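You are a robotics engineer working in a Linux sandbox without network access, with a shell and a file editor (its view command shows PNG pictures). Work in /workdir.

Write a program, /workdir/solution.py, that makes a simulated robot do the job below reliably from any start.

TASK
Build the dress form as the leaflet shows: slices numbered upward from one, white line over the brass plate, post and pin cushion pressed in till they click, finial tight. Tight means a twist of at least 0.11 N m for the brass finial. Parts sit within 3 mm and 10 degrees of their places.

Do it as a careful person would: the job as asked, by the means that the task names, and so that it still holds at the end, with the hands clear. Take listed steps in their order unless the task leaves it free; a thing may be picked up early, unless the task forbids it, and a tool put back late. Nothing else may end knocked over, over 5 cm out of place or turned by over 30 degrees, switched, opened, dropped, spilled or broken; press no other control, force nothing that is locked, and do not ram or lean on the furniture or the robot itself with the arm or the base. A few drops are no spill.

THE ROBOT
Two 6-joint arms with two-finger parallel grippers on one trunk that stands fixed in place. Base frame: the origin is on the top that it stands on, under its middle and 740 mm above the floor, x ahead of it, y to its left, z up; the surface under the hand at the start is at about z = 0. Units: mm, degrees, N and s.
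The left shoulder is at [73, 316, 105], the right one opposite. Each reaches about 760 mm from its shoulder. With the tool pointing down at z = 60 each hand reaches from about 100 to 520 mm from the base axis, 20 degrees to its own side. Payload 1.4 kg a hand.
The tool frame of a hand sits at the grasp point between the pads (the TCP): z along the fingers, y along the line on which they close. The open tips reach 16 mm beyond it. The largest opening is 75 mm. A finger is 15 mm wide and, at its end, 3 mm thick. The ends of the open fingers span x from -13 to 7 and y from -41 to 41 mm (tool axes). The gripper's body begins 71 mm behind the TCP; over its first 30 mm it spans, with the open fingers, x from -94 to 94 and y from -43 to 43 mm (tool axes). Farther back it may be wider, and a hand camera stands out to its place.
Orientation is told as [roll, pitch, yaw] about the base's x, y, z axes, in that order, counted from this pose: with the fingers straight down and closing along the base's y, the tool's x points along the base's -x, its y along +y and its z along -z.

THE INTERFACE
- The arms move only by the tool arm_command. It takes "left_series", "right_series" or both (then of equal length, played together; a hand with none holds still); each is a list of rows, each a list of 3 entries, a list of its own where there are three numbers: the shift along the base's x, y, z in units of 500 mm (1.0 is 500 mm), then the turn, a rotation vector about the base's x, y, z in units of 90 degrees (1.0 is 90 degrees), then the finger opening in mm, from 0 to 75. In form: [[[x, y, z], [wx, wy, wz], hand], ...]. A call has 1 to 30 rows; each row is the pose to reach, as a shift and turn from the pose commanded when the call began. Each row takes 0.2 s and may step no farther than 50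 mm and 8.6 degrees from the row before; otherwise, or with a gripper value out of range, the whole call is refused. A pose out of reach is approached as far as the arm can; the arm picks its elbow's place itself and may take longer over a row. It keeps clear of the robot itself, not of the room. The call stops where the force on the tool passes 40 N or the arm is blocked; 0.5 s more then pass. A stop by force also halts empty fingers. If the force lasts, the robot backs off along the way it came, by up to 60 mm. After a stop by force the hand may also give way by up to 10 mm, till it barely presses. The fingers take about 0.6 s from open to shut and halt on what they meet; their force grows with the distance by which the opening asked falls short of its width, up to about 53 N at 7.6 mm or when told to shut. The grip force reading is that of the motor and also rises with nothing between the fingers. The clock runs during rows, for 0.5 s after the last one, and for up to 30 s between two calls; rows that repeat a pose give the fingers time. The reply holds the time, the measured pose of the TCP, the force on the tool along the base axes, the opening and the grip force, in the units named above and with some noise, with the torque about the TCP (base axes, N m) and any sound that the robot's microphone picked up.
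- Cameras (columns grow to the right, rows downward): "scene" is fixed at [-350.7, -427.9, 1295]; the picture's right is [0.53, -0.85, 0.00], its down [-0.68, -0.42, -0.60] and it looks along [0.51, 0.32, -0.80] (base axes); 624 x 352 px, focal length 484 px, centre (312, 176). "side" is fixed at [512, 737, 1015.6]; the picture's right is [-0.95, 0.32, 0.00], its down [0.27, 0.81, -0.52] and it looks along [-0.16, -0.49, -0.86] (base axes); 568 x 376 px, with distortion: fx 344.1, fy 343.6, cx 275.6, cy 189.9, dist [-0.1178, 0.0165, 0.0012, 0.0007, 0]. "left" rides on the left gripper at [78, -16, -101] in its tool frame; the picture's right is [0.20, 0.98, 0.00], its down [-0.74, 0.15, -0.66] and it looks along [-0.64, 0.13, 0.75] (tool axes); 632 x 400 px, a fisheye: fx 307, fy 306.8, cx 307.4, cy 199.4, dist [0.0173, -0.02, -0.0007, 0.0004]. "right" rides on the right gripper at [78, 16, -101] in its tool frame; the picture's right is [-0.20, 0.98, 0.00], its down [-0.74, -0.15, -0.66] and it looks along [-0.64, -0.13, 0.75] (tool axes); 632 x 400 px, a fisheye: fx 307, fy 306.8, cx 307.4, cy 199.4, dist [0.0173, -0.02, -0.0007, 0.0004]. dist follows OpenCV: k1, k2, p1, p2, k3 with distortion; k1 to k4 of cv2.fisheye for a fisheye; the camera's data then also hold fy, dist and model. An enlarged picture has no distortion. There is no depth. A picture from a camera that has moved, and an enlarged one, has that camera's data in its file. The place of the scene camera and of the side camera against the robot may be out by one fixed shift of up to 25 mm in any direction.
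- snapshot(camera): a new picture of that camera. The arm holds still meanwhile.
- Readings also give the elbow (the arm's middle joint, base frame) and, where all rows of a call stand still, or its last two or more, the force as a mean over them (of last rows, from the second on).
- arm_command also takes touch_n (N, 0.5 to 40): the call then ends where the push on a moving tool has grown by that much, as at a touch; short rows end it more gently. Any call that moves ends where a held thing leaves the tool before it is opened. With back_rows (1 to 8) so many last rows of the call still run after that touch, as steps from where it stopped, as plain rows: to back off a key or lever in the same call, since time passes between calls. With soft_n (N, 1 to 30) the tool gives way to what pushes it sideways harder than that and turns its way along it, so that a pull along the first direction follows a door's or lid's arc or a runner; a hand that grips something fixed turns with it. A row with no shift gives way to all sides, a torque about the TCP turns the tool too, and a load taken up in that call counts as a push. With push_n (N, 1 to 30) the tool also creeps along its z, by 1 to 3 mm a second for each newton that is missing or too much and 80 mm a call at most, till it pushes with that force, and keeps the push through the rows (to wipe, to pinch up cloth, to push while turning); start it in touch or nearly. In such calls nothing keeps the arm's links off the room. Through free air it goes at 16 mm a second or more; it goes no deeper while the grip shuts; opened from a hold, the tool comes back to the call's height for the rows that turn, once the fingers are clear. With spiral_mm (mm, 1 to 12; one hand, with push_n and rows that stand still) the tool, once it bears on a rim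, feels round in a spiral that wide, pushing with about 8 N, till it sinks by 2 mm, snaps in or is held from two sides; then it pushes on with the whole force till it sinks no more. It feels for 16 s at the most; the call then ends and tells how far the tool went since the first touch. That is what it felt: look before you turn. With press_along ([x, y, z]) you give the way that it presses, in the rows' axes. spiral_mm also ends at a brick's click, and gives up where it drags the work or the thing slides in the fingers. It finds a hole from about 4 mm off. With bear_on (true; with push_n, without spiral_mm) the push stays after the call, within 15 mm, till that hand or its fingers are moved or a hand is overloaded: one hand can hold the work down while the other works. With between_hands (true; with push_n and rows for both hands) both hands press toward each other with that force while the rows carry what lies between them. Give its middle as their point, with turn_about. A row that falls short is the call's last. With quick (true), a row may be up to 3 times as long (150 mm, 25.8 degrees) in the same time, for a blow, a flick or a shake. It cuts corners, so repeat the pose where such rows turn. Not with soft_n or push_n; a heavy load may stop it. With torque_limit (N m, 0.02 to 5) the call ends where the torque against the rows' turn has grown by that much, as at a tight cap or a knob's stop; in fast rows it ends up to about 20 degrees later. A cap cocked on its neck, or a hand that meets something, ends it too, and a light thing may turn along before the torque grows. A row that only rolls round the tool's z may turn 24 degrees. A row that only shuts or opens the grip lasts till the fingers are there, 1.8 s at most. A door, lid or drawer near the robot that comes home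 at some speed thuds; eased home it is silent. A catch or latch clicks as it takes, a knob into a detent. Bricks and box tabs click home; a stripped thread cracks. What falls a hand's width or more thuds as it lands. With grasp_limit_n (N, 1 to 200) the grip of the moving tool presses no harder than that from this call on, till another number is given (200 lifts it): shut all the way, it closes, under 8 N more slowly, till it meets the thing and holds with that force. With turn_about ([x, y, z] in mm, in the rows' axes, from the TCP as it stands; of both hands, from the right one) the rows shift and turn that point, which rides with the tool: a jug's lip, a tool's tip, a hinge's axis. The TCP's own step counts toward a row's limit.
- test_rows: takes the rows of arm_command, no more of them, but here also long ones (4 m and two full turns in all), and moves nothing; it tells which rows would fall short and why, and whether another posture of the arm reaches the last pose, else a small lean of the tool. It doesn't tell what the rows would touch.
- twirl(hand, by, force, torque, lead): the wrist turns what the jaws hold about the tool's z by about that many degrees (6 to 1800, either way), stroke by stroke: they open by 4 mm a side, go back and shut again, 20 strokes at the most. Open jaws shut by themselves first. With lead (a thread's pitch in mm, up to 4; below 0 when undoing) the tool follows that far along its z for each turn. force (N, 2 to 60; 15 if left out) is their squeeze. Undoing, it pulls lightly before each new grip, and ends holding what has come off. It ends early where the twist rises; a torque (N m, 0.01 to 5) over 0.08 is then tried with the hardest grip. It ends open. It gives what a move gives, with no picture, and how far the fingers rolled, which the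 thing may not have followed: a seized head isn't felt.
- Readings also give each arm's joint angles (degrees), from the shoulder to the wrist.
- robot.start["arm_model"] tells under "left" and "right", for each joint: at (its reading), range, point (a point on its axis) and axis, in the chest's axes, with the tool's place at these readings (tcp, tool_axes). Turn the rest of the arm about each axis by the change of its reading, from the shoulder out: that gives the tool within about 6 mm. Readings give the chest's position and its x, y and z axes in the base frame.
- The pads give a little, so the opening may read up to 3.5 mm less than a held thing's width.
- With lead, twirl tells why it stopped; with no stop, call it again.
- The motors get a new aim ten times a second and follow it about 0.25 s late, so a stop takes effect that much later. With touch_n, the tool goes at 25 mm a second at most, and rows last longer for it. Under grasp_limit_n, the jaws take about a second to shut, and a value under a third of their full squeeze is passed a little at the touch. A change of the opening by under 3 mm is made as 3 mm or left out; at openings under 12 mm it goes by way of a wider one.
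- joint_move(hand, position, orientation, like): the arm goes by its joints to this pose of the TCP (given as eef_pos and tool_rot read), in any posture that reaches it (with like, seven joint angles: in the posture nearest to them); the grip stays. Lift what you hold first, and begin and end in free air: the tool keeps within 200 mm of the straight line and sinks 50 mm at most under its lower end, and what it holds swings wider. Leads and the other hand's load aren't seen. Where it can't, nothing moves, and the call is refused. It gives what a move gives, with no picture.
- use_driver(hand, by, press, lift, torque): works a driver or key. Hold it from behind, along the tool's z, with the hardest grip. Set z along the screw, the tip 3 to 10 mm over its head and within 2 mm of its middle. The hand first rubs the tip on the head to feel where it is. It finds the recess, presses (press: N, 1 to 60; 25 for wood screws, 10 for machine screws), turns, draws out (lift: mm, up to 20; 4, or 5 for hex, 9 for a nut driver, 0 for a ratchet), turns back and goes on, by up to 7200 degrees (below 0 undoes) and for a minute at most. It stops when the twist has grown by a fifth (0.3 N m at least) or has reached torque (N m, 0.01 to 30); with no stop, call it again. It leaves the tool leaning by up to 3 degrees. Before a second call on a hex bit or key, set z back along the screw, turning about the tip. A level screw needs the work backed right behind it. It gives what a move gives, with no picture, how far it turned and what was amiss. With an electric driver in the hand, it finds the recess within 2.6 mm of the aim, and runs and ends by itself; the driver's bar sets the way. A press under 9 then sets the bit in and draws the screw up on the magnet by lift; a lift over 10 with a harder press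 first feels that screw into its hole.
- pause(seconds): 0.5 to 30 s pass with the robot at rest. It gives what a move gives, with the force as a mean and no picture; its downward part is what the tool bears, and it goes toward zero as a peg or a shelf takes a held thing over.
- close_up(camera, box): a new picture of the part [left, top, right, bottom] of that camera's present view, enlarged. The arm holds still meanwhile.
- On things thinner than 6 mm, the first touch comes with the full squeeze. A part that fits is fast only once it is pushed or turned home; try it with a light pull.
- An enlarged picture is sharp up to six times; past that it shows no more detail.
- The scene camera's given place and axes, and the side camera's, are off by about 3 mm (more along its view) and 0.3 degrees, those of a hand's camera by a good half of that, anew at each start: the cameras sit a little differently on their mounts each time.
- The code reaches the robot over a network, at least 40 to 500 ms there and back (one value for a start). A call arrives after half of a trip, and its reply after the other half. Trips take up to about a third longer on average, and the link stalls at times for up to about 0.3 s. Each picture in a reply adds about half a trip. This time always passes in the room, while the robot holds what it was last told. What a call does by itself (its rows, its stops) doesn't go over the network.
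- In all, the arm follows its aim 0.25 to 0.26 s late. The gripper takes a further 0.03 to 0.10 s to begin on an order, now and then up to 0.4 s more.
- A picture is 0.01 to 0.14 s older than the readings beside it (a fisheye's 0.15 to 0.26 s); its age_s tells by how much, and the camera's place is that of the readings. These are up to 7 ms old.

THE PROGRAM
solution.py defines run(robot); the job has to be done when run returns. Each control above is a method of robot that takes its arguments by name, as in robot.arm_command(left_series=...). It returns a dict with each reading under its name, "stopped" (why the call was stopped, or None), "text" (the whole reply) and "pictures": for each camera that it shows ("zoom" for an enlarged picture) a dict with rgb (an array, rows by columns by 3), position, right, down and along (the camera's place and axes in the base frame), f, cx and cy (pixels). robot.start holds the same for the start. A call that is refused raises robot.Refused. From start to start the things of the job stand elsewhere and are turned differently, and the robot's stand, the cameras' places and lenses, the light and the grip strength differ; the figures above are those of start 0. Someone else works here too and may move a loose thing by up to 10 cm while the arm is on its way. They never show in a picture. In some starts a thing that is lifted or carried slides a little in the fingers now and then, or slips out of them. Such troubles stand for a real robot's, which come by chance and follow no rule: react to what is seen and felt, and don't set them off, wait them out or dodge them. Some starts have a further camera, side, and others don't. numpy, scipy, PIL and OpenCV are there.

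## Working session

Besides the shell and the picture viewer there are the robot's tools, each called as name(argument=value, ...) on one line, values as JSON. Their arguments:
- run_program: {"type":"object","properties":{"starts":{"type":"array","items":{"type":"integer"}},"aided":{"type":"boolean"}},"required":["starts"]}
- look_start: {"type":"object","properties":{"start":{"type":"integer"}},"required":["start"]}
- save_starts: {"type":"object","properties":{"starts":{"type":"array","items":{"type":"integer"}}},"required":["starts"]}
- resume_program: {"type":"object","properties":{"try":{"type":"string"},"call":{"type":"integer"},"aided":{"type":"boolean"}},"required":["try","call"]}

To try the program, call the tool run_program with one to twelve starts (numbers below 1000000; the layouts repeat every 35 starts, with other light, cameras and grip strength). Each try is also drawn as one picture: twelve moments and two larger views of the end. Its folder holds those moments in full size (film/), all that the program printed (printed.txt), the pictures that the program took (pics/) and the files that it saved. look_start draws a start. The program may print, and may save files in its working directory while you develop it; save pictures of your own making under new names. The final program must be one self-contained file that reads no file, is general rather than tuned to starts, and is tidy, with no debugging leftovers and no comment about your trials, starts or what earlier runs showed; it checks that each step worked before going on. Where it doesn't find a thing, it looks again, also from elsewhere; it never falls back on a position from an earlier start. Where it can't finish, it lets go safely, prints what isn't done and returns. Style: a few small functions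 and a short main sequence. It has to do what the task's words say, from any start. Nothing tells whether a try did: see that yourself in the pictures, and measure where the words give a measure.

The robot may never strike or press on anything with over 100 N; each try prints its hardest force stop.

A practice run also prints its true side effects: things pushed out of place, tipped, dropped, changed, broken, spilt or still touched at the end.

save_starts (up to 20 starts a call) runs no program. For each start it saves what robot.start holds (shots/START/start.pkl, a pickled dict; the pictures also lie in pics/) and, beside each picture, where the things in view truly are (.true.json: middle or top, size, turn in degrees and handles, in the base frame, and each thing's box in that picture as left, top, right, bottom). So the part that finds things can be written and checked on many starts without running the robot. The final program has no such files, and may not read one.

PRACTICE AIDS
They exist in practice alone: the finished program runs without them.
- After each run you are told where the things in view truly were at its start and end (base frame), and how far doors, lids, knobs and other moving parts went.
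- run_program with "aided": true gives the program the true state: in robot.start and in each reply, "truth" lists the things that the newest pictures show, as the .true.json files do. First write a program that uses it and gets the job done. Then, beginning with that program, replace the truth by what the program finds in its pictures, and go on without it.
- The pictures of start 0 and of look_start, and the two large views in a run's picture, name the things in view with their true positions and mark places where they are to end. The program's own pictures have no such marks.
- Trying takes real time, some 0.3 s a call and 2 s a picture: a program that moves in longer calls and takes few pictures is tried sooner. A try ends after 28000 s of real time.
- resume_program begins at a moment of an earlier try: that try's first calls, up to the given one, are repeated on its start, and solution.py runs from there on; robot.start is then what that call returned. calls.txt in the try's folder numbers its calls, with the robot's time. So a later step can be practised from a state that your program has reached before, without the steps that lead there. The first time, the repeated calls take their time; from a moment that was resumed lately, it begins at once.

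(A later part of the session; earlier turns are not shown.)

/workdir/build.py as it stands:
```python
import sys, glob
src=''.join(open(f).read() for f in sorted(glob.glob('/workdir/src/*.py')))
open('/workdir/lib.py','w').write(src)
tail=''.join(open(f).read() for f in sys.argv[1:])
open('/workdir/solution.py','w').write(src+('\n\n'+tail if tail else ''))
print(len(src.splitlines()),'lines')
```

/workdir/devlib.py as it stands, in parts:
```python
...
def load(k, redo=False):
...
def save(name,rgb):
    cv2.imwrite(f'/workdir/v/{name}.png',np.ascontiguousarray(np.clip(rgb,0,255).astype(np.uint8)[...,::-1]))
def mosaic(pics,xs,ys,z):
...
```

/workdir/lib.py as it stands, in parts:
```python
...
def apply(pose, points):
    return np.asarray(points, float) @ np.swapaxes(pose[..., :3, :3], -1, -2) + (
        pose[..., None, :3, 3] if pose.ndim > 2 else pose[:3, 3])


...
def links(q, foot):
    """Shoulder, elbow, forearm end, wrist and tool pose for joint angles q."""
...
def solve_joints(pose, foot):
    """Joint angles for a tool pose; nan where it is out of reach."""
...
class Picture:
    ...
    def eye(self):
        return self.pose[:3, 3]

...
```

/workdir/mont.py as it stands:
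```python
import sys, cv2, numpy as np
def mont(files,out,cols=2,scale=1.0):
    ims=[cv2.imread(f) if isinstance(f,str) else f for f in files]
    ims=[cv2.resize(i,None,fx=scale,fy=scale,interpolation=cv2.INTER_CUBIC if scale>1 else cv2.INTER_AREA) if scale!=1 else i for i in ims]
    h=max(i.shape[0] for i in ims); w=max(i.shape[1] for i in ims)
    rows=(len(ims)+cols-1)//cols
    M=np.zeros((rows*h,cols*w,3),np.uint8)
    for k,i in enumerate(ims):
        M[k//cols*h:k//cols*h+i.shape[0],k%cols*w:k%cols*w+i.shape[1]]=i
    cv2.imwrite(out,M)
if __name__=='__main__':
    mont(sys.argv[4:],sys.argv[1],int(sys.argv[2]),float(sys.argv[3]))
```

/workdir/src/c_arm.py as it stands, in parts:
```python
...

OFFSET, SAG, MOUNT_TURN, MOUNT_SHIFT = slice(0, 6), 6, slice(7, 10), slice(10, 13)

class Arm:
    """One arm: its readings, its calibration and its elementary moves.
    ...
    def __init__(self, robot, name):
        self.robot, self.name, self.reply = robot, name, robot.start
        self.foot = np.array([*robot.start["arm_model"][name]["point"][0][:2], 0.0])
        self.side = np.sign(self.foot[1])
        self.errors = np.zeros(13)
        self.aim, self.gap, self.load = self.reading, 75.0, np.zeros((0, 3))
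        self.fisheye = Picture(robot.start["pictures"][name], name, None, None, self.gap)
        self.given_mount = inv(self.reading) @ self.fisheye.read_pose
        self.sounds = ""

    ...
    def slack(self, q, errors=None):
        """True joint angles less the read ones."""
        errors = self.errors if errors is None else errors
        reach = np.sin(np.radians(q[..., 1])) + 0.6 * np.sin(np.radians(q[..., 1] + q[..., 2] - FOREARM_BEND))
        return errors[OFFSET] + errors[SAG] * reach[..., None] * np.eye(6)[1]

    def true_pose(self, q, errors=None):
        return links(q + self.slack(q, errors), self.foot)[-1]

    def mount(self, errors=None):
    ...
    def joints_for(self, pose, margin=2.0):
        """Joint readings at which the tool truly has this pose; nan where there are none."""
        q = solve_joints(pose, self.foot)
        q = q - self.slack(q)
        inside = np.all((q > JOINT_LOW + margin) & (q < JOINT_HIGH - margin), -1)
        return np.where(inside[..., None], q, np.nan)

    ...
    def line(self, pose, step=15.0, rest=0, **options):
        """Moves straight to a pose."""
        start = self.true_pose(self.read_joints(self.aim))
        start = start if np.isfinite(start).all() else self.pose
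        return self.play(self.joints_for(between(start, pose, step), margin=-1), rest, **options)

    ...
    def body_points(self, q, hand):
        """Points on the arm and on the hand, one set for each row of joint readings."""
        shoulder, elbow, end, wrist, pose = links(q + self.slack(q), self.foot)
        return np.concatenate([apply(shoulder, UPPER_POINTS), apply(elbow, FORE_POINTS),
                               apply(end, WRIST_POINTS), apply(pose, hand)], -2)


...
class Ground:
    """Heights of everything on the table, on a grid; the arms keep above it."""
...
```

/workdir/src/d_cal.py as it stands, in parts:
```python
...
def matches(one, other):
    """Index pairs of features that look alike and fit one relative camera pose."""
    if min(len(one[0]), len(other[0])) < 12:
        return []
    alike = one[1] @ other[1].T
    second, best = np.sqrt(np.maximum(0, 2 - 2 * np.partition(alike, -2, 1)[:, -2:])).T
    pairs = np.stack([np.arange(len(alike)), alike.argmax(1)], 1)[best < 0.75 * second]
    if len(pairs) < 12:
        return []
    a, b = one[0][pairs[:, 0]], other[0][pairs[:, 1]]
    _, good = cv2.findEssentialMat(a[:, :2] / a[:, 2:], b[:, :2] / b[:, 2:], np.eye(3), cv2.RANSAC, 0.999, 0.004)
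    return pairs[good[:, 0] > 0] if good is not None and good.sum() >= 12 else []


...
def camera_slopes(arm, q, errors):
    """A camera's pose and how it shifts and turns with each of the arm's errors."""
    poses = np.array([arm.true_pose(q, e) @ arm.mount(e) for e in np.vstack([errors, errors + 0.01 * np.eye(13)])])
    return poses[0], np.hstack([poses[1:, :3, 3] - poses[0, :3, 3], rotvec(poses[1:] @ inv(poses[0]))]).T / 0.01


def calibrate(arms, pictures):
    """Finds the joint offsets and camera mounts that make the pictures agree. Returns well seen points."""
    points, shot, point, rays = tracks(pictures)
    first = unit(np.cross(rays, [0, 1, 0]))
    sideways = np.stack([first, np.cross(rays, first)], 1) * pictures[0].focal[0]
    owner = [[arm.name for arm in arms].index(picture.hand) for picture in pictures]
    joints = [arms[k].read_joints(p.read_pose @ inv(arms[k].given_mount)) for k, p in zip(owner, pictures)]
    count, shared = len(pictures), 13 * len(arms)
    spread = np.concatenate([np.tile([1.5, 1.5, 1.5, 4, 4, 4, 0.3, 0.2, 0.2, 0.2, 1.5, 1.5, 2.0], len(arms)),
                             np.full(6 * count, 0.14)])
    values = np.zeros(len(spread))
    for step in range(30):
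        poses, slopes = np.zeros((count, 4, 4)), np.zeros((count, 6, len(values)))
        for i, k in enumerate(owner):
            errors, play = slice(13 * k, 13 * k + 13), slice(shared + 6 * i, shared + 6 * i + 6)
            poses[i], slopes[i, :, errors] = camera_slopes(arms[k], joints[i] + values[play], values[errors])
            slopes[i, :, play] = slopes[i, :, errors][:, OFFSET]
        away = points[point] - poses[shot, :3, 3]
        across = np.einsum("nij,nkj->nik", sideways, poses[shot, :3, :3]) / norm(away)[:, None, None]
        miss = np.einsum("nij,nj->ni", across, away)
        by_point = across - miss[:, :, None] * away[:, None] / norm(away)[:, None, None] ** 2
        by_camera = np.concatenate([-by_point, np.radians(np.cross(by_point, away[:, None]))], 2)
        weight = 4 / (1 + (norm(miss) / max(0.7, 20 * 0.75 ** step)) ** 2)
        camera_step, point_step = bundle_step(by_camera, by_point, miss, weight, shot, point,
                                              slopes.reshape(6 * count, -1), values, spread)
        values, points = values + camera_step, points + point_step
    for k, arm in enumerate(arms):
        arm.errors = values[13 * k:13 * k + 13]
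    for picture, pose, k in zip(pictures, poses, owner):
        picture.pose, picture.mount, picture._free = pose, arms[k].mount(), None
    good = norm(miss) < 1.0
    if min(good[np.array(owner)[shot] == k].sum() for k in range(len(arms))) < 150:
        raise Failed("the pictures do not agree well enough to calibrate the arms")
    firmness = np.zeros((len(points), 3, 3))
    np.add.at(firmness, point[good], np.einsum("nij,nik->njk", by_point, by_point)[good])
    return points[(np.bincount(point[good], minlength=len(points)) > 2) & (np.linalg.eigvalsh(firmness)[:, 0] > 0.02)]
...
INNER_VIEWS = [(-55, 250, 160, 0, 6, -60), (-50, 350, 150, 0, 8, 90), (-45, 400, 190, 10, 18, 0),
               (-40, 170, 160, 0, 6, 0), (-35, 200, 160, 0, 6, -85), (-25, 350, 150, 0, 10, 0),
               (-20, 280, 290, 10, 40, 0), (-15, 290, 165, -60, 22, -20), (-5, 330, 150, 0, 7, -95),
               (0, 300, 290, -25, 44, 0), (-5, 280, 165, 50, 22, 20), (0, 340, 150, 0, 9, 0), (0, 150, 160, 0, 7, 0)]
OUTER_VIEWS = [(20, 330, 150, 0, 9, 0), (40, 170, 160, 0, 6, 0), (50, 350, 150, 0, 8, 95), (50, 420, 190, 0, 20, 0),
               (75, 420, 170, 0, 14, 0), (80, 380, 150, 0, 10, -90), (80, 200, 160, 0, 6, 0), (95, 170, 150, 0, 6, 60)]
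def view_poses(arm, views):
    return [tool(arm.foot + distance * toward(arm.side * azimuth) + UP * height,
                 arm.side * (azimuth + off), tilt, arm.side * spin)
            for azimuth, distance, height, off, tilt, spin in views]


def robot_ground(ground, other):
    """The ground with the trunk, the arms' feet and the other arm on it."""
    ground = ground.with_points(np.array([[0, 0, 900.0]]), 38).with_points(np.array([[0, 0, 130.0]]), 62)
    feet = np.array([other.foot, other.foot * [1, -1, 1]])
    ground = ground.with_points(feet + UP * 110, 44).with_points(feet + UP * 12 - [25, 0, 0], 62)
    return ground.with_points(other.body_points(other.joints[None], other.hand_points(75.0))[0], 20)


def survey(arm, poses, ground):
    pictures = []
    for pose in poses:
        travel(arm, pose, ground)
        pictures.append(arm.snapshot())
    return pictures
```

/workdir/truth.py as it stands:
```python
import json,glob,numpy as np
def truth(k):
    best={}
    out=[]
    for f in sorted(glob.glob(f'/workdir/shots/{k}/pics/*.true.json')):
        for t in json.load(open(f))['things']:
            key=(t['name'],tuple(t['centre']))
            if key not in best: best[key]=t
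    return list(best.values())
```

```bash
cd /workdir
python3 - <<'EOF'
s=open('src/c_arm.py').read()
s=s.replace("OFFSET, SAG, MOUNT_TURN, MOUNT_SHIFT = slice(0, 6), 6, slice(7, 10), slice(10, 13)",
"""OFFSET, SAG, MOUNT_TURN, MOUNT_SHIFT, FOOT_SHIFT = slice(0, 6), 6, slice(7, 10), slice(10, 13), slice(13, 16)
ERROR_SPREAD = np.array([1.5, 1.5, 1.5, 4, 4, 4, 0.3, 0.2, 0.2, 0.2, 1.5, 1.5, 2.0, 6, 4, 4])""")
s=s.replace("self.errors = np.zeros(13)","self.errors = np.zeros(len(ERROR_SPREAD))")
s=s.replace("""        return links(q + self.slack(q, errors), self.foot)[-1]
""","""        errors = self.errors if errors is None else errors
        return links(q + self.slack(q, errors), self.foot + errors[FOOT_SHIFT])[-1]
""")
s=s.replace("""        q = solve_joints(pose, self.foot)
        q = q - self.slack(q)""","""        q = solve_joints(pose, self.foot + self.errors[FOOT_SHIFT])
        q = q - self.slack(q)""")
s=s.replace("links(q + self.slack(q), self.foot)\n        return np.concatenate([apply(shoulder","links(q + self.slack(q), self.foot + self.errors[FOOT_SHIFT])\n        return np.concatenate([apply(shoulder")
open('src/c_arm.py','w').write(s)
s=open('src/d_cal.py').read()
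s=s.replace("errors + 0.01 * np.eye(13)])])","errors + 0.01 * np.eye(len(errors))])])")
s=s.replace("""    count, shared = len(pictures), 13 * len(arms)
    spread = np.concatenate([np.tile([1.5, 1.5, 1.5, 4, 4, 4, 0.3, 0.2, 0.2, 0.2, 1.5, 1.5, 2.0], len(arms)),
                             np.full(6 * count, 0.14)])""","""    count, size = len(pictures), len(ERROR_SPREAD)
    shared = size * len(arms)
    spread = np.concatenate([np.tile(ERROR_SPREAD, len(arms)), np.full(6 * count, 0.14)])""")
s=s.replace("slice(13 * k, 13 * k + 13)","slice(size * k, size * (k + 1))").replace("values[13 * k:13 * k + 13]","values[size * k:size * (k + 1)]")
s=s.replace("range(30):\n        poses","range(18):\n        poses").replace("0.75 ** step","0.65 ** step")
s=s.replace("cv2.RANSAC, 0.999, 0.004)","cv2.RANSAC, 0.99, 0.004, 120)")
open('src/d_cal.py','w').write(s)
EOF
cat > dev/survey.py <<'EOF'
def run(robot):
    import pickle, time
    arms = [Arm(robot, "left"), Arm(robot, "right")]
    ground = Ground(40 + 2 * np.maximum(0, Ground.PLACES[..., 0] - 480))
    ys = [t["centre"][1] for t in robot.start["truth"]]
    middle = (min(ys) + max(ys)) / 2
    pictures = []
    for arm, other in (arms, arms[::-1]):
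        poses = view_poses(arm, INNER_VIEWS) + [p for p in view_poses(arm, OUTER_VIEWS) if abs(p[1, 3] - middle) < 480]
        pictures += survey(arm, poses, robot_ground(ground, other))
    for p in pictures:
        p._free = None
    pickle.dump((robot.start, [p.__dict__ for p in pictures]), open("survey.pkl", "wb"))
EOF
python3 build.py dev/survey.py; rm data/cal*.pkl; time python3 -c "
from devlib import *
a,p,x=load(0); print(len(x), np.round(a[0].errors,2))"
```

```text
659 lines
1025 [-1.51 -0.   -0.13 -3.2  -0.64  3.64  0.18 -0.1   0.14  0.08  0.64  0.23
  0.68 -4.12  0.89 -0.4 ]
real	0m10.614s
user	0m18.771s
sys	0m0.340s
```

run_program(starts=[2,4,5,8,9,12,13,16,17,18], aided=true)

```text
start 2: the program ran to its end; ended at 132 s after 64 calls; force stops 0; side effects: none; picture: runs/008_start2/film.png
truly, at the start (base frame, mm): brass collar middle [428.0, 210.0, 5.0], turned -32.0 degrees; turned stem middle [282.0, 7.0, 23.0], turned 167.0 degrees; blue body slice middle [572.0, -140.0, 7.0], turned 120.0 degrees; pink body slice middle [190.0, 295.0, 11.0], turned -115.0 degrees; yellow body slice middle [127.0, 104.0, 7.0], turned 26.0 degrees; green body slice middle [367.0, 396.0, 15.0], turned 0.0 degrees; blue body slice middle [262.0, 489.0, 15.0], turned 0.0 degrees; pink body slice middle [407.0, -265.0, 13.0], turned -157.0 degrees; yellow body slice middle [187.0, -21.0, 11.0], turned 26.0 degrees; green body slice middle [367.0, 495.0, 15.0], turned -180.0 degrees; blue body slice middle [367.0, -120.0, 15.0], turned 0.0 degrees; pink body slice middle [192.0, 398.0, 12.0], turned 176.0 degrees; yellow body slice middle [262.0, -210.0, 15.0], turned 180.0 degrees; green body slice middle [450.0, 82.0, 7.0], turned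 162.0 degrees; linen neck middle [203.0, -124.0, 14.0], turned -123.0 degrees; neck ring middle [359.0, 263.0, 12.0], turned -92.0 degrees
truly, at the end (base frame, mm): brass collar middle [428.0, 210.0, 5.0], turned -32.0 degrees; turned stem middle [282.0, 7.0, 23.0], turned 167.0 degrees; blue body slice middle [572.0, -140.0, 7.0], turned 120.0 degrees; pink body slice middle [190.0, 295.0, 11.0], turned -115.0 degrees; yellow body slice middle [127.0, 104.0, 7.0], turned 26.0 degrees; green body slice middle [367.0, 396.0, 15.0], turned 0.0 degrees; blue body slice middle [262.0, 489.0, 15.0], turned 0.0 degrees; pink body slice middle [407.0, -265.0, 13.0], turned -157.0 degrees; yellow body slice middle [187.0, -21.0, 11.0], turned 26.0 degrees; green body slice middle [367.0, 495.0, 15.0], turned -180.0 degrees; blue body slice middle [367.0, -120.0, 15.0], turned 0.0 degrees; pink body slice middle [192.0, 398.0, 12.0], turned 176.0 degrees; yellow body slice middle [262.0, -210.0, 15.0], turned 180.0 degrees; green body slice middle [450.0, 82.0, 7.0], turned 162.0 degrees; linen neck middle [203.0, -124.0, 14.0], turned -123.0 degrees; neck ring middle [359.0, 263.0, 12.0], turned -92.0 degrees

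start 4: the program ran to its end; ended at 119 s after 64 calls; force stops 0; side effects: none; picture: runs/008_start4/film.png
truly, at the start (base frame, mm): brass collar middle [657.0, 420.0, 5.0], turned 52.0 degrees; turned stem middle [257.0, -6.0, 23.0], turned -145.0 degrees; blue body slice middle [616.0, -196.0, 7.0], turned 73.0 degrees; pink body slice middle [306.0, 297.0, 15.0], turned 8.0 degrees; yellow body slice middle [456.0, 96.0, 7.0], turned 84.0 degrees; green body slice middle [367.0, 396.0, 15.0], turned 0.0 degrees; blue body slice middle [262.0, 490.0, 15.0], turned 0.0 degrees; pink body slice middle [426.0, -282.0, 11.0], turned 50.0 degrees; yellow body slice middle [199.0, 94.0, 7.0], turned 164.0 degrees; green body slice middle [367.0, 495.0, 15.0], turned 180.0 degrees; blue body slice middle [367.0, -120.0, 15.0], turned 0.0 degrees; pink body slice middle [165.0, 544.0, 7.0], turned 94.0 degrees; yellow body slice middle [262.0, -210.0, 15.0], turned -180.0 degrees; green body slice middle [176.0, 217.0, 7.0], turned -101.0 degrees; linen neck middle [458.0, 209.0, 9.0], turned -90.0 degrees; neck ring middle [470.0, 544.0, 11.0], turned 104.0 degrees
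truly, at the end (base frame, mm): brass collar middle [657.0, 420.0, 5.0], turned 52.0 degrees; turned stem middle [257.0, -6.0, 23.0], turned -145.0 degrees; blue body slice middle [616.0, -196.0, 7.0], turned 73.0 degrees; pink body slice middle [306.0, 297.0, 15.0], turned 8.0 degrees; yellow body slice middle [456.0, 96.0, 7.0], turned 84.0 degrees; green body slice middle [367.0, 396.0, 15.0], turned 0.0 degrees; blue body slice middle [262.0, 490.0, 15.0], turned 0.0 degrees; pink body slice middle [426.0, -282.0, 11.0], turned 50.0 degrees; yellow body slice middle [199.0, 94.0, 7.0], turned 164.0 degrees; green body slice middle [367.0, 495.0, 15.0], turned 180.0 degrees; blue body slice middle [367.0, -120.0, 15.0], turned 0.0 degrees; pink body slice middle [165.0, 544.0, 7.0], turned 94.0 degrees; yellow body slice middle [262.0, -210.0, 15.0], turned -180.0 degrees; green body slice middle [176.0, 217.0, 7.0], turned -101.0 degrees; linen neck middle [458.0, 209.0, 9.0], turned -90.0 degrees; neck ring middle [470.0, 544.0, 11.0], turned 104.0 degrees

start 5: the program ran to its end; ended at 131 s after 70 calls; force stops 0; side effects: none; picture: runs/008_start5/film.png
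truly, at the start (base frame, mm): brass collar middle [187.0, 503.0, 5.0], turned 0.0 degrees; turned stem middle [121.0, 393.0, 15.0], turned 34.0 degrees; blue body slice middle [247.0, 180.0, 15.0], turned -45.0 degrees; pink body slice middle [464.0, 492.0, 7.0], turned 7.0 degrees; yellow body slice middle [308.0, 294.0, 15.0], turned 67.0 degrees; green body slice middle [367.0, 696.0, 15.0], turned 0.0 degrees; blue body slice middle [108.0, 872.0, 7.0], turned 52.0 degrees; pink body slice middle [519.0, 157.0, 13.0], turned -130.0 degrees; yellow body slice middle [461.0, 350.0, 11.0], turned -77.0 degrees; green body slice middle [367.0, 795.0, 15.0], turned 180.0 degrees; blue body slice middle [367.0, 180.0, 15.0], turned 0.0 degrees; pink body slice middle [244.0, 697.0, 15.0], turned 59.0 degrees; yellow body slice middle [262.0, 90.0, 15.0], turned 180.0 degrees; green body slice middle [398.0, 597.0, 15.0], turned 0.0 degrees; linen neck middle [248.0, -27.0, 9.0], turned -152.0 degrees; neck ring middle [341.0, 892.0, 4.0], turned -24.0 degrees
truly, at the end (base frame, mm): brass collar middle [187.0, 503.0, 5.0], turned 0.0 degrees; turned stem middle [121.0, 393.0, 15.0], turned 34.0 degrees; blue body slice middle [247.0, 180.0, 15.0], turned -45.0 degrees; pink body slice middle [464.0, 492.0, 7.0], turned 7.0 degrees; yellow body slice middle [308.0, 294.0, 15.0], turned 67.0 degrees; green body slice middle [367.0, 696.0, 15.0], turned 0.0 degrees; blue body slice middle [108.0, 872.0, 7.0], turned 52.0 degrees; pink body slice middle [519.0, 157.0, 13.0], turned -130.0 degrees; yellow body slice middle [461.0, 350.0, 11.0], turned -77.0 degrees; green body slice middle [367.0, 795.0, 15.0], turned 180.0 degrees; blue body slice middle [367.0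, 180.0, 15.0], turned 0.0 degrees; pink body slice middle [244.0, 697.0, 15.0], turned 59.0 degrees; yellow body slice middle [262.0, 90.0, 15.0], turned 180.0 degrees; green body slice middle [398.0, 597.0, 15.0], turned 0.0 degrees; linen neck middle [248.0, -27.0, 9.0], turned -152.0 degrees; neck ring middle [341.0, 892.0, 4.0], turned -24.0 degrees

start 8: the program ran to its end; ended at 135 s after 68 calls; force stops 0; side effects: none; picture: runs/008_start8/film.png
truly, at the start (base frame, mm): brass collar middle [625.0, 427.0, 5.0], turned 140.0 degrees; turned stem middle [543.0, -125.0, 17.0], turned -142.0 degrees; blue body slice middle [183.0, -130.0, 11.0], turned 157.0 degrees; pink body slice middle [185.0, 531.0, 11.0], turned -139.0 degrees; yellow body slice middle [319.0, -6.0, 15.0], turned 0.0 degrees; green body slice middle [367.0, 396.0, 15.0], turned 0.0 degrees; blue body slice middle [366.0, 606.0, 7.0], turned 152.0 degrees; pink body slice middle [457.0, 32.0, 14.0], turned 71.0 degrees; yellow body slice middle [143.0, 80.0, 7.0], turned -109.0 degrees; green body slice middle [367.0, 495.0, 15.0], turned 180.0 degrees; blue body slice middle [367.0, -120.0, 15.0], turned 0.0 degrees; pink body slice middle [181.0, 193.0, 7.0], turned -155.0 degrees; yellow body slice middle [262.0, -210.0, 15.0], turned -180.0 degrees; green body slice middle [462.0, 156.0, 7.0], turned 35.0 degrees; linen neck middle [637.0, -95.0, 9.0], turned 117.0 degrees; neck ring middle [539.0, 583.0, 4.0], turned 43.0 degrees
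truly, at the end (base frame, mm): brass collar middle [625.0, 427.0, 5.0], turned 140.0 degrees; turned stem middle [543.0, -125.0, 17.0], turned -142.0 degrees; blue body slice middle [183.0, -130.0, 11.0], turned 157.0 degrees; pink body slice middle [185.0, 531.0, 11.0], turned -139.0 degrees; yellow body slice middle [319.0, -6.0, 15.0], turned 0.0 degrees; green body slice middle [367.0, 396.0, 15.0], turned 0.0 degrees; blue body slice middle [366.0, 606.0, 7.0], turned 152.0 degrees; pink body slice middle [457.0, 32.0, 14.0], turned 71.0 degrees; yellow body slice middle [143.0, 80.0, 7.0], turned -109.0 degrees; green body slice middle [367.0, 495.0, 15.0], turned 180.0 degrees; blue body slice middle [367.0, -120.0, 15.0], turned 0.0 degrees; pink body slice middle [181.0, 193.0, 7.0], turned -155.0 degrees; yellow body slice middle [262.0, -210.0, 15.0], turned -180.0 degrees; green body slice middle [462.0, 156.0, 7.0], turned 35.0 degrees; linen neck middle [637.0, -95.0, 9.0], turned 117.0 degrees; neck ring middle [539.0, 583.0, 4.0], turned 43.0 degrees

start 9: the program ran to its end; ended at 127 s after 66 calls; force stops 0; side effects: none; picture: runs/008_start9/film.png
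truly, at the start (base frame, mm): brass collar middle [496.0, 231.0, 13.0], turned 174.0 degrees; turned stem middle [463.0, -145.0, 15.0], turned 36.0 degrees; blue body slice middle [262.0, -413.0, 15.0], turned 0.0 degrees; pink body slice middle [157.0, 41.0, 7.0], turned -167.0 degrees; yellow body slice middle [462.0, -421.0, 15.0], turned 60.0 degrees; green body slice middle [367.0, 96.0, 15.0], turned 0.0 degrees; blue body slice middle [191.0, -106.0, 7.0], turned 138.0 degrees; pink body slice middle [367.0, -548.0, 15.0], turned 131.0 degrees; yellow body slice middle [318.0, -336.0, 15.0], turned -148.0 degrees; green body slice middle [367.0, 195.0, 15.0], turned 180.0 degrees; blue body slice middle [367.0, -420.0, 15.0], turned 0.0 degrees; pink body slice middle [640.0, 151.0, 7.0], turned -153.0 degrees; yellow body slice middle [262.0, -510.0, 15.0], turned -180.0 degrees; green body slice middle [367.0, 20.0, 15.0], turned -21.0 degrees; linen neck middle [564.0, -515.0, 9.0], turned -59.0 degrees; neck ring middle [241.0, 231.0, 12.0], turned -147.0 degrees
truly, at the end (base frame, mm): brass collar middle [496.0, 231.0, 13.0], turned 174.0 degrees; turned stem middle [463.0, -145.0, 15.0], turned 36.0 degrees; blue body slice middle [262.0, -413.0, 15.0], turned 0.0 degrees; pink body slice middle [157.0, 41.0, 7.0], turned -167.0 degrees; yellow body slice middle [462.0, -421.0, 15.0], turned 60.0 degrees; green body slice middle [367.0, 96.0, 15.0], turned 0.0 degrees; blue body slice middle [191.0, -106.0, 7.0], turned 138.0 degrees; pink body slice middle [367.0, -548.0, 15.0], turned 131.0 degrees; yellow body slice middle [318.0, -336.0, 15.0], turned -148.0 degrees; green body slice middle [367.0, 195.0, 15.0], turned 180.0 degrees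; blue body slice middle [367.0, -420.0, 15.0], turned 0.0 degrees; pink body slice middle [640.0, 151.0, 7.0], turned -153.0 degrees; yellow body slice middle [262.0, -510.0, 15.0], turned -180.0 degrees; green body slice middle [367.0, 20.0, 15.0], turned -21.0 degrees; linen neck middle [564.0, -515.0, 9.0], turned -59.0 degrees; neck ring middle [241.0, 231.0, 12.0], turned -147.0 degrees

start 12: the program ran to its end; ended at 141 s after 68 calls; force stops 0; side effects: none; picture: runs/008_start12/film.png
truly, at the start (base frame, mm): brass collar middle [372.0, 101.0, 13.0], turned 21.0 degrees; turned stem middle [545.0, -160.0, 17.0], turned -50.0 degrees; blue body slice middle [245.0, -19.0, 15.0], turned -177.0 degrees; pink body slice middle [207.0, 406.0, 14.0], turned -129.0 degrees; yellow body slice middle [242.0, 73.0, 15.0], turned -87.0 degrees; green body slice middle [367.0, 496.0, 15.0], turned 0.0 degrees; blue body slice middle [262.0, 590.0, 15.0], turned 0.0 degrees; pink body slice middle [169.0, 138.0, 7.0], turned -82.0 degrees; yellow body slice middle [362.0, -132.0, 15.0], turned 115.0 degrees; green body slice middle [367.0, 595.0, 15.0], turned 180.0 degrees; blue body slice middle [367.0, -20.0, 15.0], turned 0.0 degrees; pink body slice middle [152.0, 223.0, 7.0], turned -14.0 degrees; yellow body slice middle [262.0, -110.0, 15.0], turned 180.0 degrees; green body slice middle [446.0, 141.0, 13.0], turned 81.0 degrees; linen neck middle [62.0, 102.0, 9.0], turned 57.0 degrees; neck ring middle [443.0, 346.0, 11.0], turned -130.0 degrees
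truly, at the end (base frame, mm): brass collar middle [372.0, 101.0, 13.0], turned 21.0 degrees; turned stem middle [545.0, -160.0, 17.0], turned -50.0 degrees; blue body slice middle [245.0, -19.0, 15.0], turned -177.0 degrees; pink body slice middle [207.0, 406.0, 14.0], turned -129.0 degrees; yellow body slice middle [242.0, 73.0, 15.0], turned -87.0 degrees; green body slice middle [367.0, 496.0, 15.0], turned 0.0 degrees; blue body slice middle [262.0, 590.0, 15.0], turned 0.0 degrees; pink body slice middle [169.0, 138.0, 7.0], turned -82.0 degrees; yellow body slice middle [362.0, -132.0, 15.0], turned 115.0 degrees; green body slice middle [367.0, 595.0, 15.0], turned 180.0 degrees; blue body slice middle [367.0, -20.0, 15.0], turned 0.0 degrees; pink body slice middle [152.0, 223.0, 7.0], turned -14.0 degrees; yellow body slice middle [262.0, -110.0, 15.0], turned 180.0 degrees; green body slice middle [446.0, 141.0, 13.0], turned 81.0 degrees; linen neck middle [62.0, 102.0, 9.0], turned 57.0 degrees; neck ring middle [443.0, 346.0, 11.0], turned -130.0 degrees

start 13: the program ran to its end; ended at 132 s after 70 calls; force stops 0; side effects: none; picture: runs/008_start13/film.png
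truly, at the start (base frame, mm): brass collar middle [357.0, 799.0, 5.0], turned 2.0 degrees; turned stem middle [456.0, 109.0, 23.0], turned -44.0 degrees; blue body slice middle [269.0, 133.0, 15.0], turned -179.0 degrees; pink body slice middle [141.0, 412.0, 7.0], turned 153.0 degrees; yellow body slice middle [367.0, 182.0, 15.0], turned 0.0 degrees; green body slice middle [367.0, 596.0, 15.0], turned 0.0 degrees; blue body slice middle [262.0, 690.0, 15.0], turned 0.0 degrees; pink body slice middle [480.0, -74.0, 12.0], turned 69.0 degrees; yellow body slice middle [167.0, 252.0, 7.0], turned 113.0 degrees; green body slice middle [367.0, 695.0, 15.0], turned 180.0 degrees; blue body slice middle [367.0, 80.0, 15.0], turned 0.0 degrees; pink body slice middle [460.0, 799.0, 7.0], turned 158.0 degrees; yellow body slice middle [262.0, -10.0, 15.0], turned -180.0 degrees; green body slice middle [461.0, 259.0, 11.0], turned -73.0 degrees; linen neck middle [575.0, 16.0, 9.0], turned -139.0 degrees; neck ring middle [471.0, 373.0, 4.0], turned 160.0 degrees
truly, at the end (base frame, mm): brass collar middle [357.0, 799.0, 5.0], turned 2.0 degrees; turned stem middle [456.0, 109.0, 23.0], turned -44.0 degrees; blue body slice middle [269.0, 133.0, 15.0], turned -179.0 degrees; pink body slice middle [141.0, 412.0, 7.0], turned 153.0 degrees; yellow body slice middle [367.0, 182.0, 15.0], turned 0.0 degrees; green body slice middle [367.0, 596.0, 15.0], turned 0.0 degrees; blue body slice middle [262.0, 690.0, 15.0], turned 0.0 degrees; pink body slice middle [480.0, -74.0, 12.0], turned 69.0 degrees; yellow body slice middle [167.0, 252.0, 7.0], turned 113.0 degrees; green body slice middle [367.0, 695.0, 15.0], turned 180.0 degrees; blue body slice middle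 [367.0, 80.0, 15.0], turned 0.0 degrees; pink body slice middle [460.0, 799.0, 7.0], turned 158.0 degrees; yellow body slice middle [262.0, -10.0, 15.0], turned -180.0 degrees; green body slice middle [461.0, 259.0, 11.0], turned -73.0 degrees; linen neck middle [575.0, 16.0, 9.0], turned -139.0 degrees; neck ring middle [471.0, 373.0, 4.0], turned 160.0 degrees

start 16: the program ran to its end; ended at 134 s after 70 calls; force stops 0; side effects: none; picture: runs/008_start16/film.png
truly, at the start (base frame, mm): brass collar middle [189.0, 510.0, 5.0], turned 22.0 degrees; turned stem middle [463.0, 149.0, 23.0], turned 113.0 degrees; blue body slice middle [148.0, 419.0, 7.0], turned 123.0 degrees; pink body slice middle [451.0, 372.0, 7.0], turned -178.0 degrees; yellow body slice middle [454.0, 489.0, 7.0], turned 167.0 degrees; green body slice middle [367.0, 696.0, 15.0], turned 0.0 degrees; blue body slice middle [37.0, 725.0, 7.0], turned 15.0 degrees; pink body slice middle [393.0, 19.0, 11.0], turned 115.0 degrees; yellow body slice middle [252.0, 191.0, 15.0], turned -85.0 degrees; green body slice middle [367.0, 795.0, 15.0], turned 180.0 degrees; blue body slice middle [367.0, 180.0, 15.0], turned 0.0 degrees; pink body slice middle [222.0, 686.0, 15.0], turned -18.0 degrees; yellow body slice middle [262.0, 90.0, 15.0], turned -180.0 degrees; green body slice middle [367.0, 610.0, 15.0], turned -165.0 degrees; linen neck middle [627.0, 137.0, 9.0], turned 121.0 degrees; neck ring middle [325.0, 897.0, 4.0], turned -165.0 degrees
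truly, at the end (base frame, mm): brass collar middle [189.0, 510.0, 5.0], turned 22.0 degrees; turned stem middle [463.0, 149.0, 23.0], turned 113.0 degrees; blue body slice middle [148.0, 419.0, 7.0], turned 123.0 degrees; pink body slice middle [451.0, 372.0, 7.0], turned -178.0 degrees; yellow body slice middle [454.0, 489.0, 7.0], turned 167.0 degrees; green body slice middle [367.0, 696.0, 15.0], turned 0.0 degrees; blue body slice middle [37.0, 725.0, 7.0], turned 15.0 degrees; pink body slice middle [393.0, 19.0, 11.0], turned 115.0 degrees; yellow body slice middle [252.0, 191.0, 15.0], turned -85.0 degrees; green body slice middle [367.0, 795.0, 15.0], turned 180.0 degrees; blue body slice middle [367.0, 180.0, 15.0], turned 0.0 degrees; pink body slice middle [222.0, 686.0, 15.0], turned -18.0 degrees; yellow body slice middle [262.0, 90.0, 15.0], turned -180.0 degrees; green body slice middle [367.0, 610.0, 15.0], turned -165.0 degrees; linen neck middle [627.0, 137.0, 9.0], turned 121.0 degrees; neck ring middle [325.0, 897.0, 4.0], turned -165.0 degrees

start 17: the program ran to its end; ended at 131 s after 70 calls; force stops 0; side effects: none; picture: runs/008_start17/film.png
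truly, at the start (base frame, mm): brass collar middle [473.0, 484.0, 5.0], turned 128.0 degrees; turned stem middle [377.0, 12.0, 15.0], turned -28.0 degrees; blue body slice middle [244.0, 204.0, 15.0], turned -5.0 degrees; pink body slice middle [110.0, 670.0, 7.0], turned 113.0 degrees; yellow body slice middle [151.0, 405.0, 7.0], turned -159.0 degrees; green body slice middle [367.0, 696.0, 15.0], turned 0.0 degrees; blue body slice middle [139.0, 821.0, 7.0], turned -140.0 degrees; yellow body slice middle [342.0, 270.0, 15.0], turned 82.0 degrees; green body slice middle [367.0, 795.0, 15.0], turned 180.0 degrees; blue body slice middle [367.0, 180.0, 15.0], turned 0.0 degrees; pink body slice middle [262.0, 698.0, 15.0], turned 180.0 degrees; yellow body slice middle [262.0, 90.0, 15.0], turned -180.0 degrees; green body slice middle [313.0, 606.0, 15.0], turned 159.0 degrees; linen neck middle [466.0, 264.0, 17.0], turned -15.0 degrees; neck ring middle [121.0, 583.0, 4.0], turned 60.0 degrees; square post middle [495.0, 694.0, 25.0], turned 161.0 degrees
truly, at the end (base frame, mm): brass collar middle [473.0, 484.0, 5.0], turned 128.0 degrees; turned stem middle [377.0, 12.0, 15.0], turned -28.0 degrees; blue body slice middle [244.0, 204.0, 15.0], turned -5.0 degrees; pink body slice middle [110.0, 670.0, 7.0], turned 113.0 degrees; yellow body slice middle [151.0, 405.0, 7.0], turned -159.0 degrees; green body slice middle [367.0, 696.0, 15.0], turned 0.0 degrees; blue body slice middle [139.0, 821.0, 7.0], turned -140.0 degrees; pink body slice middle [188.0, 6.0, 7.0], turned -19.0 degrees; yellow body slice middle [342.0, 270.0, 15.0], turned 82.0 degrees; green body slice middle [367.0, 795.0, 15.0], turned 180.0 degrees; blue body slice middle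 [367.0, 180.0, 15.0], turned 0.0 degrees; pink body slice middle [262.0, 698.0, 15.0], turned 180.0 degrees; yellow body slice middle [262.0, 90.0, 15.0], turned -180.0 degrees; green body slice middle [313.0, 606.0, 15.0], turned 159.0 degrees; linen neck middle [466.0, 264.0, 17.0], turned -15.0 degrees; neck ring middle [121.0, 583.0, 4.0], turned 60.0 degrees

start 18: the program ran to its end; ended at 143 s after 70 calls; force stops 0; side effects: none; picture: runs/008_start18/film.png
truly, at the start (base frame, mm): brass collar middle [490.0, 543.0, 13.0], turned -109.0 degrees; turned stem middle [354.0, -91.0, 15.0], turned -17.0 degrees; blue body slice middle [214.0, 152.0, 15.0], turned -37.0 degrees; pink body slice middle [159.0, 373.0, 7.0], turned 172.0 degrees; yellow body slice middle [457.0, 293.0, 7.0], turned 129.0 degrees; green body slice middle [367.0, 596.0, 15.0], turned 0.0 degrees; blue body slice middle [262.0, 689.0, 15.0], turned 0.0 degrees; pink body slice middle [116.0, -57.0, 7.0], turned -2.0 degrees; yellow body slice middle [446.0, -58.0, 15.0], turned 175.0 degrees; green body slice middle [367.0, 695.0, 15.0], turned 180.0 degrees; blue body slice middle [367.0, 80.0, 15.0], turned 0.0 degrees; pink body slice middle [255.0, 606.0, 15.0], turned -78.0 degrees; yellow body slice middle [262.0, -10.0, 15.0], turned -180.0 degrees; green body slice middle [386.0, 497.0, 15.0], turned 70.0 degrees; linen neck middle [384.0, 143.0, 17.0], turned -166.0 degrees; neck ring middle [530.0, 801.0, 4.0], turned 177.0 degrees
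truly, at the end (base frame, mm): brass collar middle [490.0, 543.0, 13.0], turned -109.0 degrees; turned stem middle [354.0, -91.0, 15.0], turned -17.0 degrees; blue body slice middle [214.0, 152.0, 15.0], turned -37.0 degrees; pink body slice middle [159.0, 373.0, 7.0], turned 172.0 degrees; yellow body slice middle [457.0, 293.0, 7.0], turned 129.0 degrees; green body slice middle [367.0, 596.0, 15.0], turned 0.0 degrees; blue body slice middle [262.0, 689.0, 15.0], turned 0.0 degrees; pink body slice middle [116.0, -57.0, 7.0], turned -2.0 degrees; yellow body slice middle [446.0, -58.0, 15.0], turned 175.0 degrees; green body slice middle [367.0, 695.0, 15.0], turned 180.0 degrees; blue body slice middle [367.0, 80.0, 15.0], turned 0.0 degrees; pink body slice middle [255.0, 606.0, 15.0], turned -78.0 degrees; yellow body slice middle [262.0, -10.0, 15.0], turned -180.0 degrees; green body slice middle [386.0, 497.0, 15.0], turned 70.0 degrees; linen neck middle [384.0, 143.0, 17.0], turned -166.0 degrees; neck ring middle [530.0, 801.0, 4.0], turned 177.0 degrees
```

```bash
cd /workdir; export OMP_NUM_THREADS=1 OPENBLAS_NUM_THREADS=1; cat > t4.py <<'EOF'
from devlib import *
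import sys
np.set_printoptions(suppress=True,linewidth=220,precision=1)
for k in map(int,sys.argv[1:]):
    arms,pics,points=load(k)
    print(k,len(points),arms[0].errors,arms[1].errors[:7])
    T=truth(k); ym=(max(t['centre'][1] for t in T)+min(t['centre'][1] for t in T))/2
    xs=np.arange(700,0,-1.25); ys=np.arange(ym+600,ym-600,-1.25)
    save(f'm{k}',mosaic(pics,xs,ys,16))
EOF
python3 t4.py 2 4 5 8 9 7 > /tmp/o1 & python3 t4.py 12 13 16 17 18 0; wait; cat /tmp/o1; python3 mont.py v/a.png 2 1 v/m{2,4,8,9,12,16}.png
```

```text
12 1079 [-0.7  0.5 -0.6 -0.4 -1.7 -2.5  0.2 -0.1  0.1  0.1  1.1 -1.5 -0.9 -3.4  1.8  0.3] [-1.6  0.6  0.2  3.2  1.3 -4.8  0.2]
13 1151 [-1.  -0.2 -0.2 -0.8 -1.1  4.1  0.2  0.   0.2  0.1  0.1  1.9 -0.2 -3.1  2.   1.5] [-1.   0.2 -0.2  4.3 -0.9 -2.7  0.1]
16 823 [ 1.1  0.1 -0.3  2.3 -2.8 -1.   0.3  0.   0.  -0.1  1.7  1.7 -3.4  2.1 -0.  -0.8] [ 0.3  0.  -0.5  0.9 -0.4 -0.1  0.2]
17 711 [ 0.5  0.1  0.1 -1.6  0.4 -0.9  0.2 -0.1 -0.  -0.1  2.1  1.6 -2.7  0.4  1.4  0.6] [-0.2  0.5 -1.2 -1.9  3.1 -0.9  0.1]
18 944 [ 1.2  0.3 -0.8  7.2  1.6  1.9  0.1 -0.2 -0.1 -0.2  1.1  2.1 -0.1  4.4  1.8 -2.2] [ 1.7 -0.1  0.2 -0.6  0.4 -5.1  0.1]
0 1025 [-1.5 -0.  -0.1 -3.2 -0.6  3.6  0.2 -0.1  0.1  0.1  0.6  0.2  0.7 -4.1  0.9 -0.4] [-1.2  0.5 -0.   2.5 -1.7 -0.9  0.2]
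2 952 [-0.3  0.8 -0.3  0.8 -0.6 -2.9  0.2  0.1  0.1  0.   1.6  1.9  1.6 -1.1 -1.4  0.3] [-0.5  0.8 -0.6  2.6 -0.2 -0.2  0.2]
4 815 [ 0.6  0.4 -0.5  3.3 -2.9  3.6  0.2 -0.   0.2  0.   2.4  2.2  1.8  0.9  1.8  0. ] [ 0.   0.1 -0.   3.1 -0.8  0.3  0.3]
5 999 [ 0.1  0.4 -0.6 -2.  -1.7  1.1  0.2  0.1  0.1  0.   1.1  1.6 -3.6 -0.4  1.2  0.3] [-0.4  0.3 -0.6 -1.1  0.3 -1.8  0.2]
8 1025 [-0.2 -0.3  0.1  1.4  1.7 -0.1  0.2  0.1  0.2  0.   2.1  0.1  0.5  0.6 -2.   0.9] [ 0.6 -0.1 -0.7  1.4 -1.7 -2.2  0.2]
9 877 [ 1.   0.2 -0.1  2.6 -1.7 -0.1  0.2 -0.  -0.  -0.   0.8  0.1 -3.7  2.8 -0.5 -0.5] [ 0.9  0.1 -0.4  0.2 -0.8  2.   0.3]
7 991 [-0.2  0.4 -0.4 -3.1 -2.  -1.2  0.2 -0.3  0.1  0.1 -0.1  0.9 -1.5 -1.8  0.9  0.7] [-1.   0.2 -0.6 -0.3  1.  -0.8  0.2]
```

View /workdir/v/a.png

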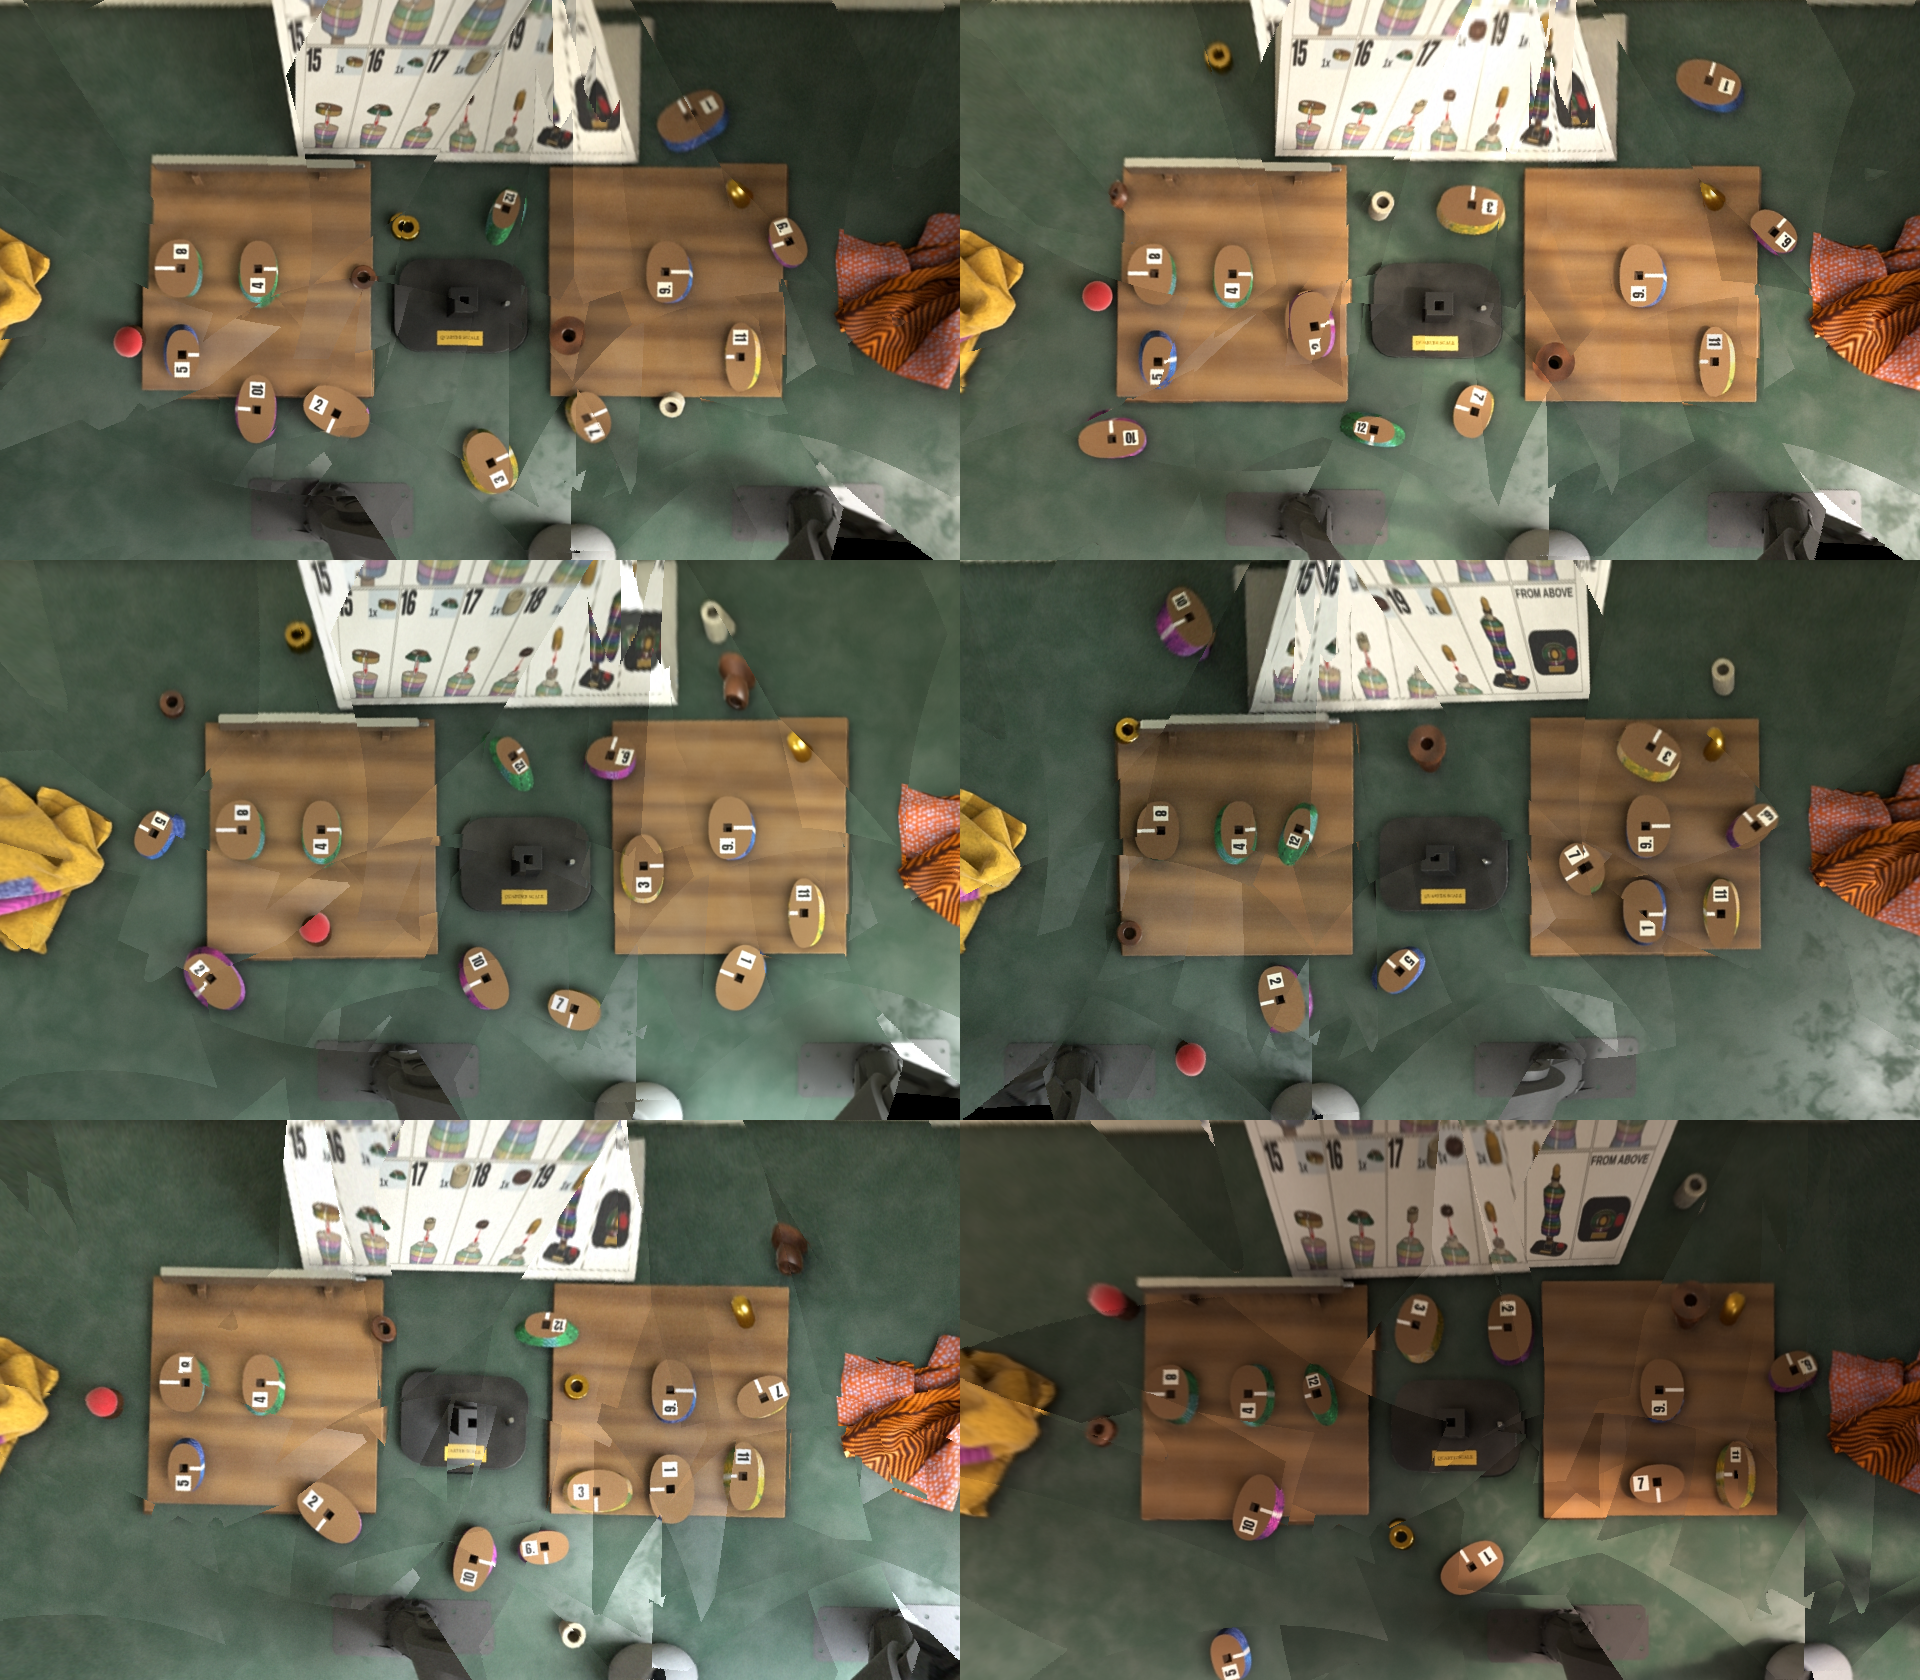

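```bash
cd /workdir && cat > t5.py <<'EOF'
from devlib import *
arms,pics,points=load(0)
xs=np.arange(700,0,-1.); ys=np.arange(650,-400,-1.)
img=mosaic(pics,xs,ys,16).astype(np.uint8)
for x in range(0,700,100): cv2.line(img,(0,700-x),(1050,700-x),(255,255,0),1); cv2.putText(img,str(x),(0,698-x),0,.4,(255,255,0))
for y in range(-300,700,100): cv2.line(img,(650-y,0),(650-y,700),(255,255,0),1); cv2.putText(img,str(y),(652-y,12),0,.4,(255,255,0))
save('a',img)
EOF
python3 t5.py; tail -3 runs/007_start0/calls.txt
```

```text
64 118.9 s snapshot
65 121.6 s arm_command
66 121.6 s snapshot
```

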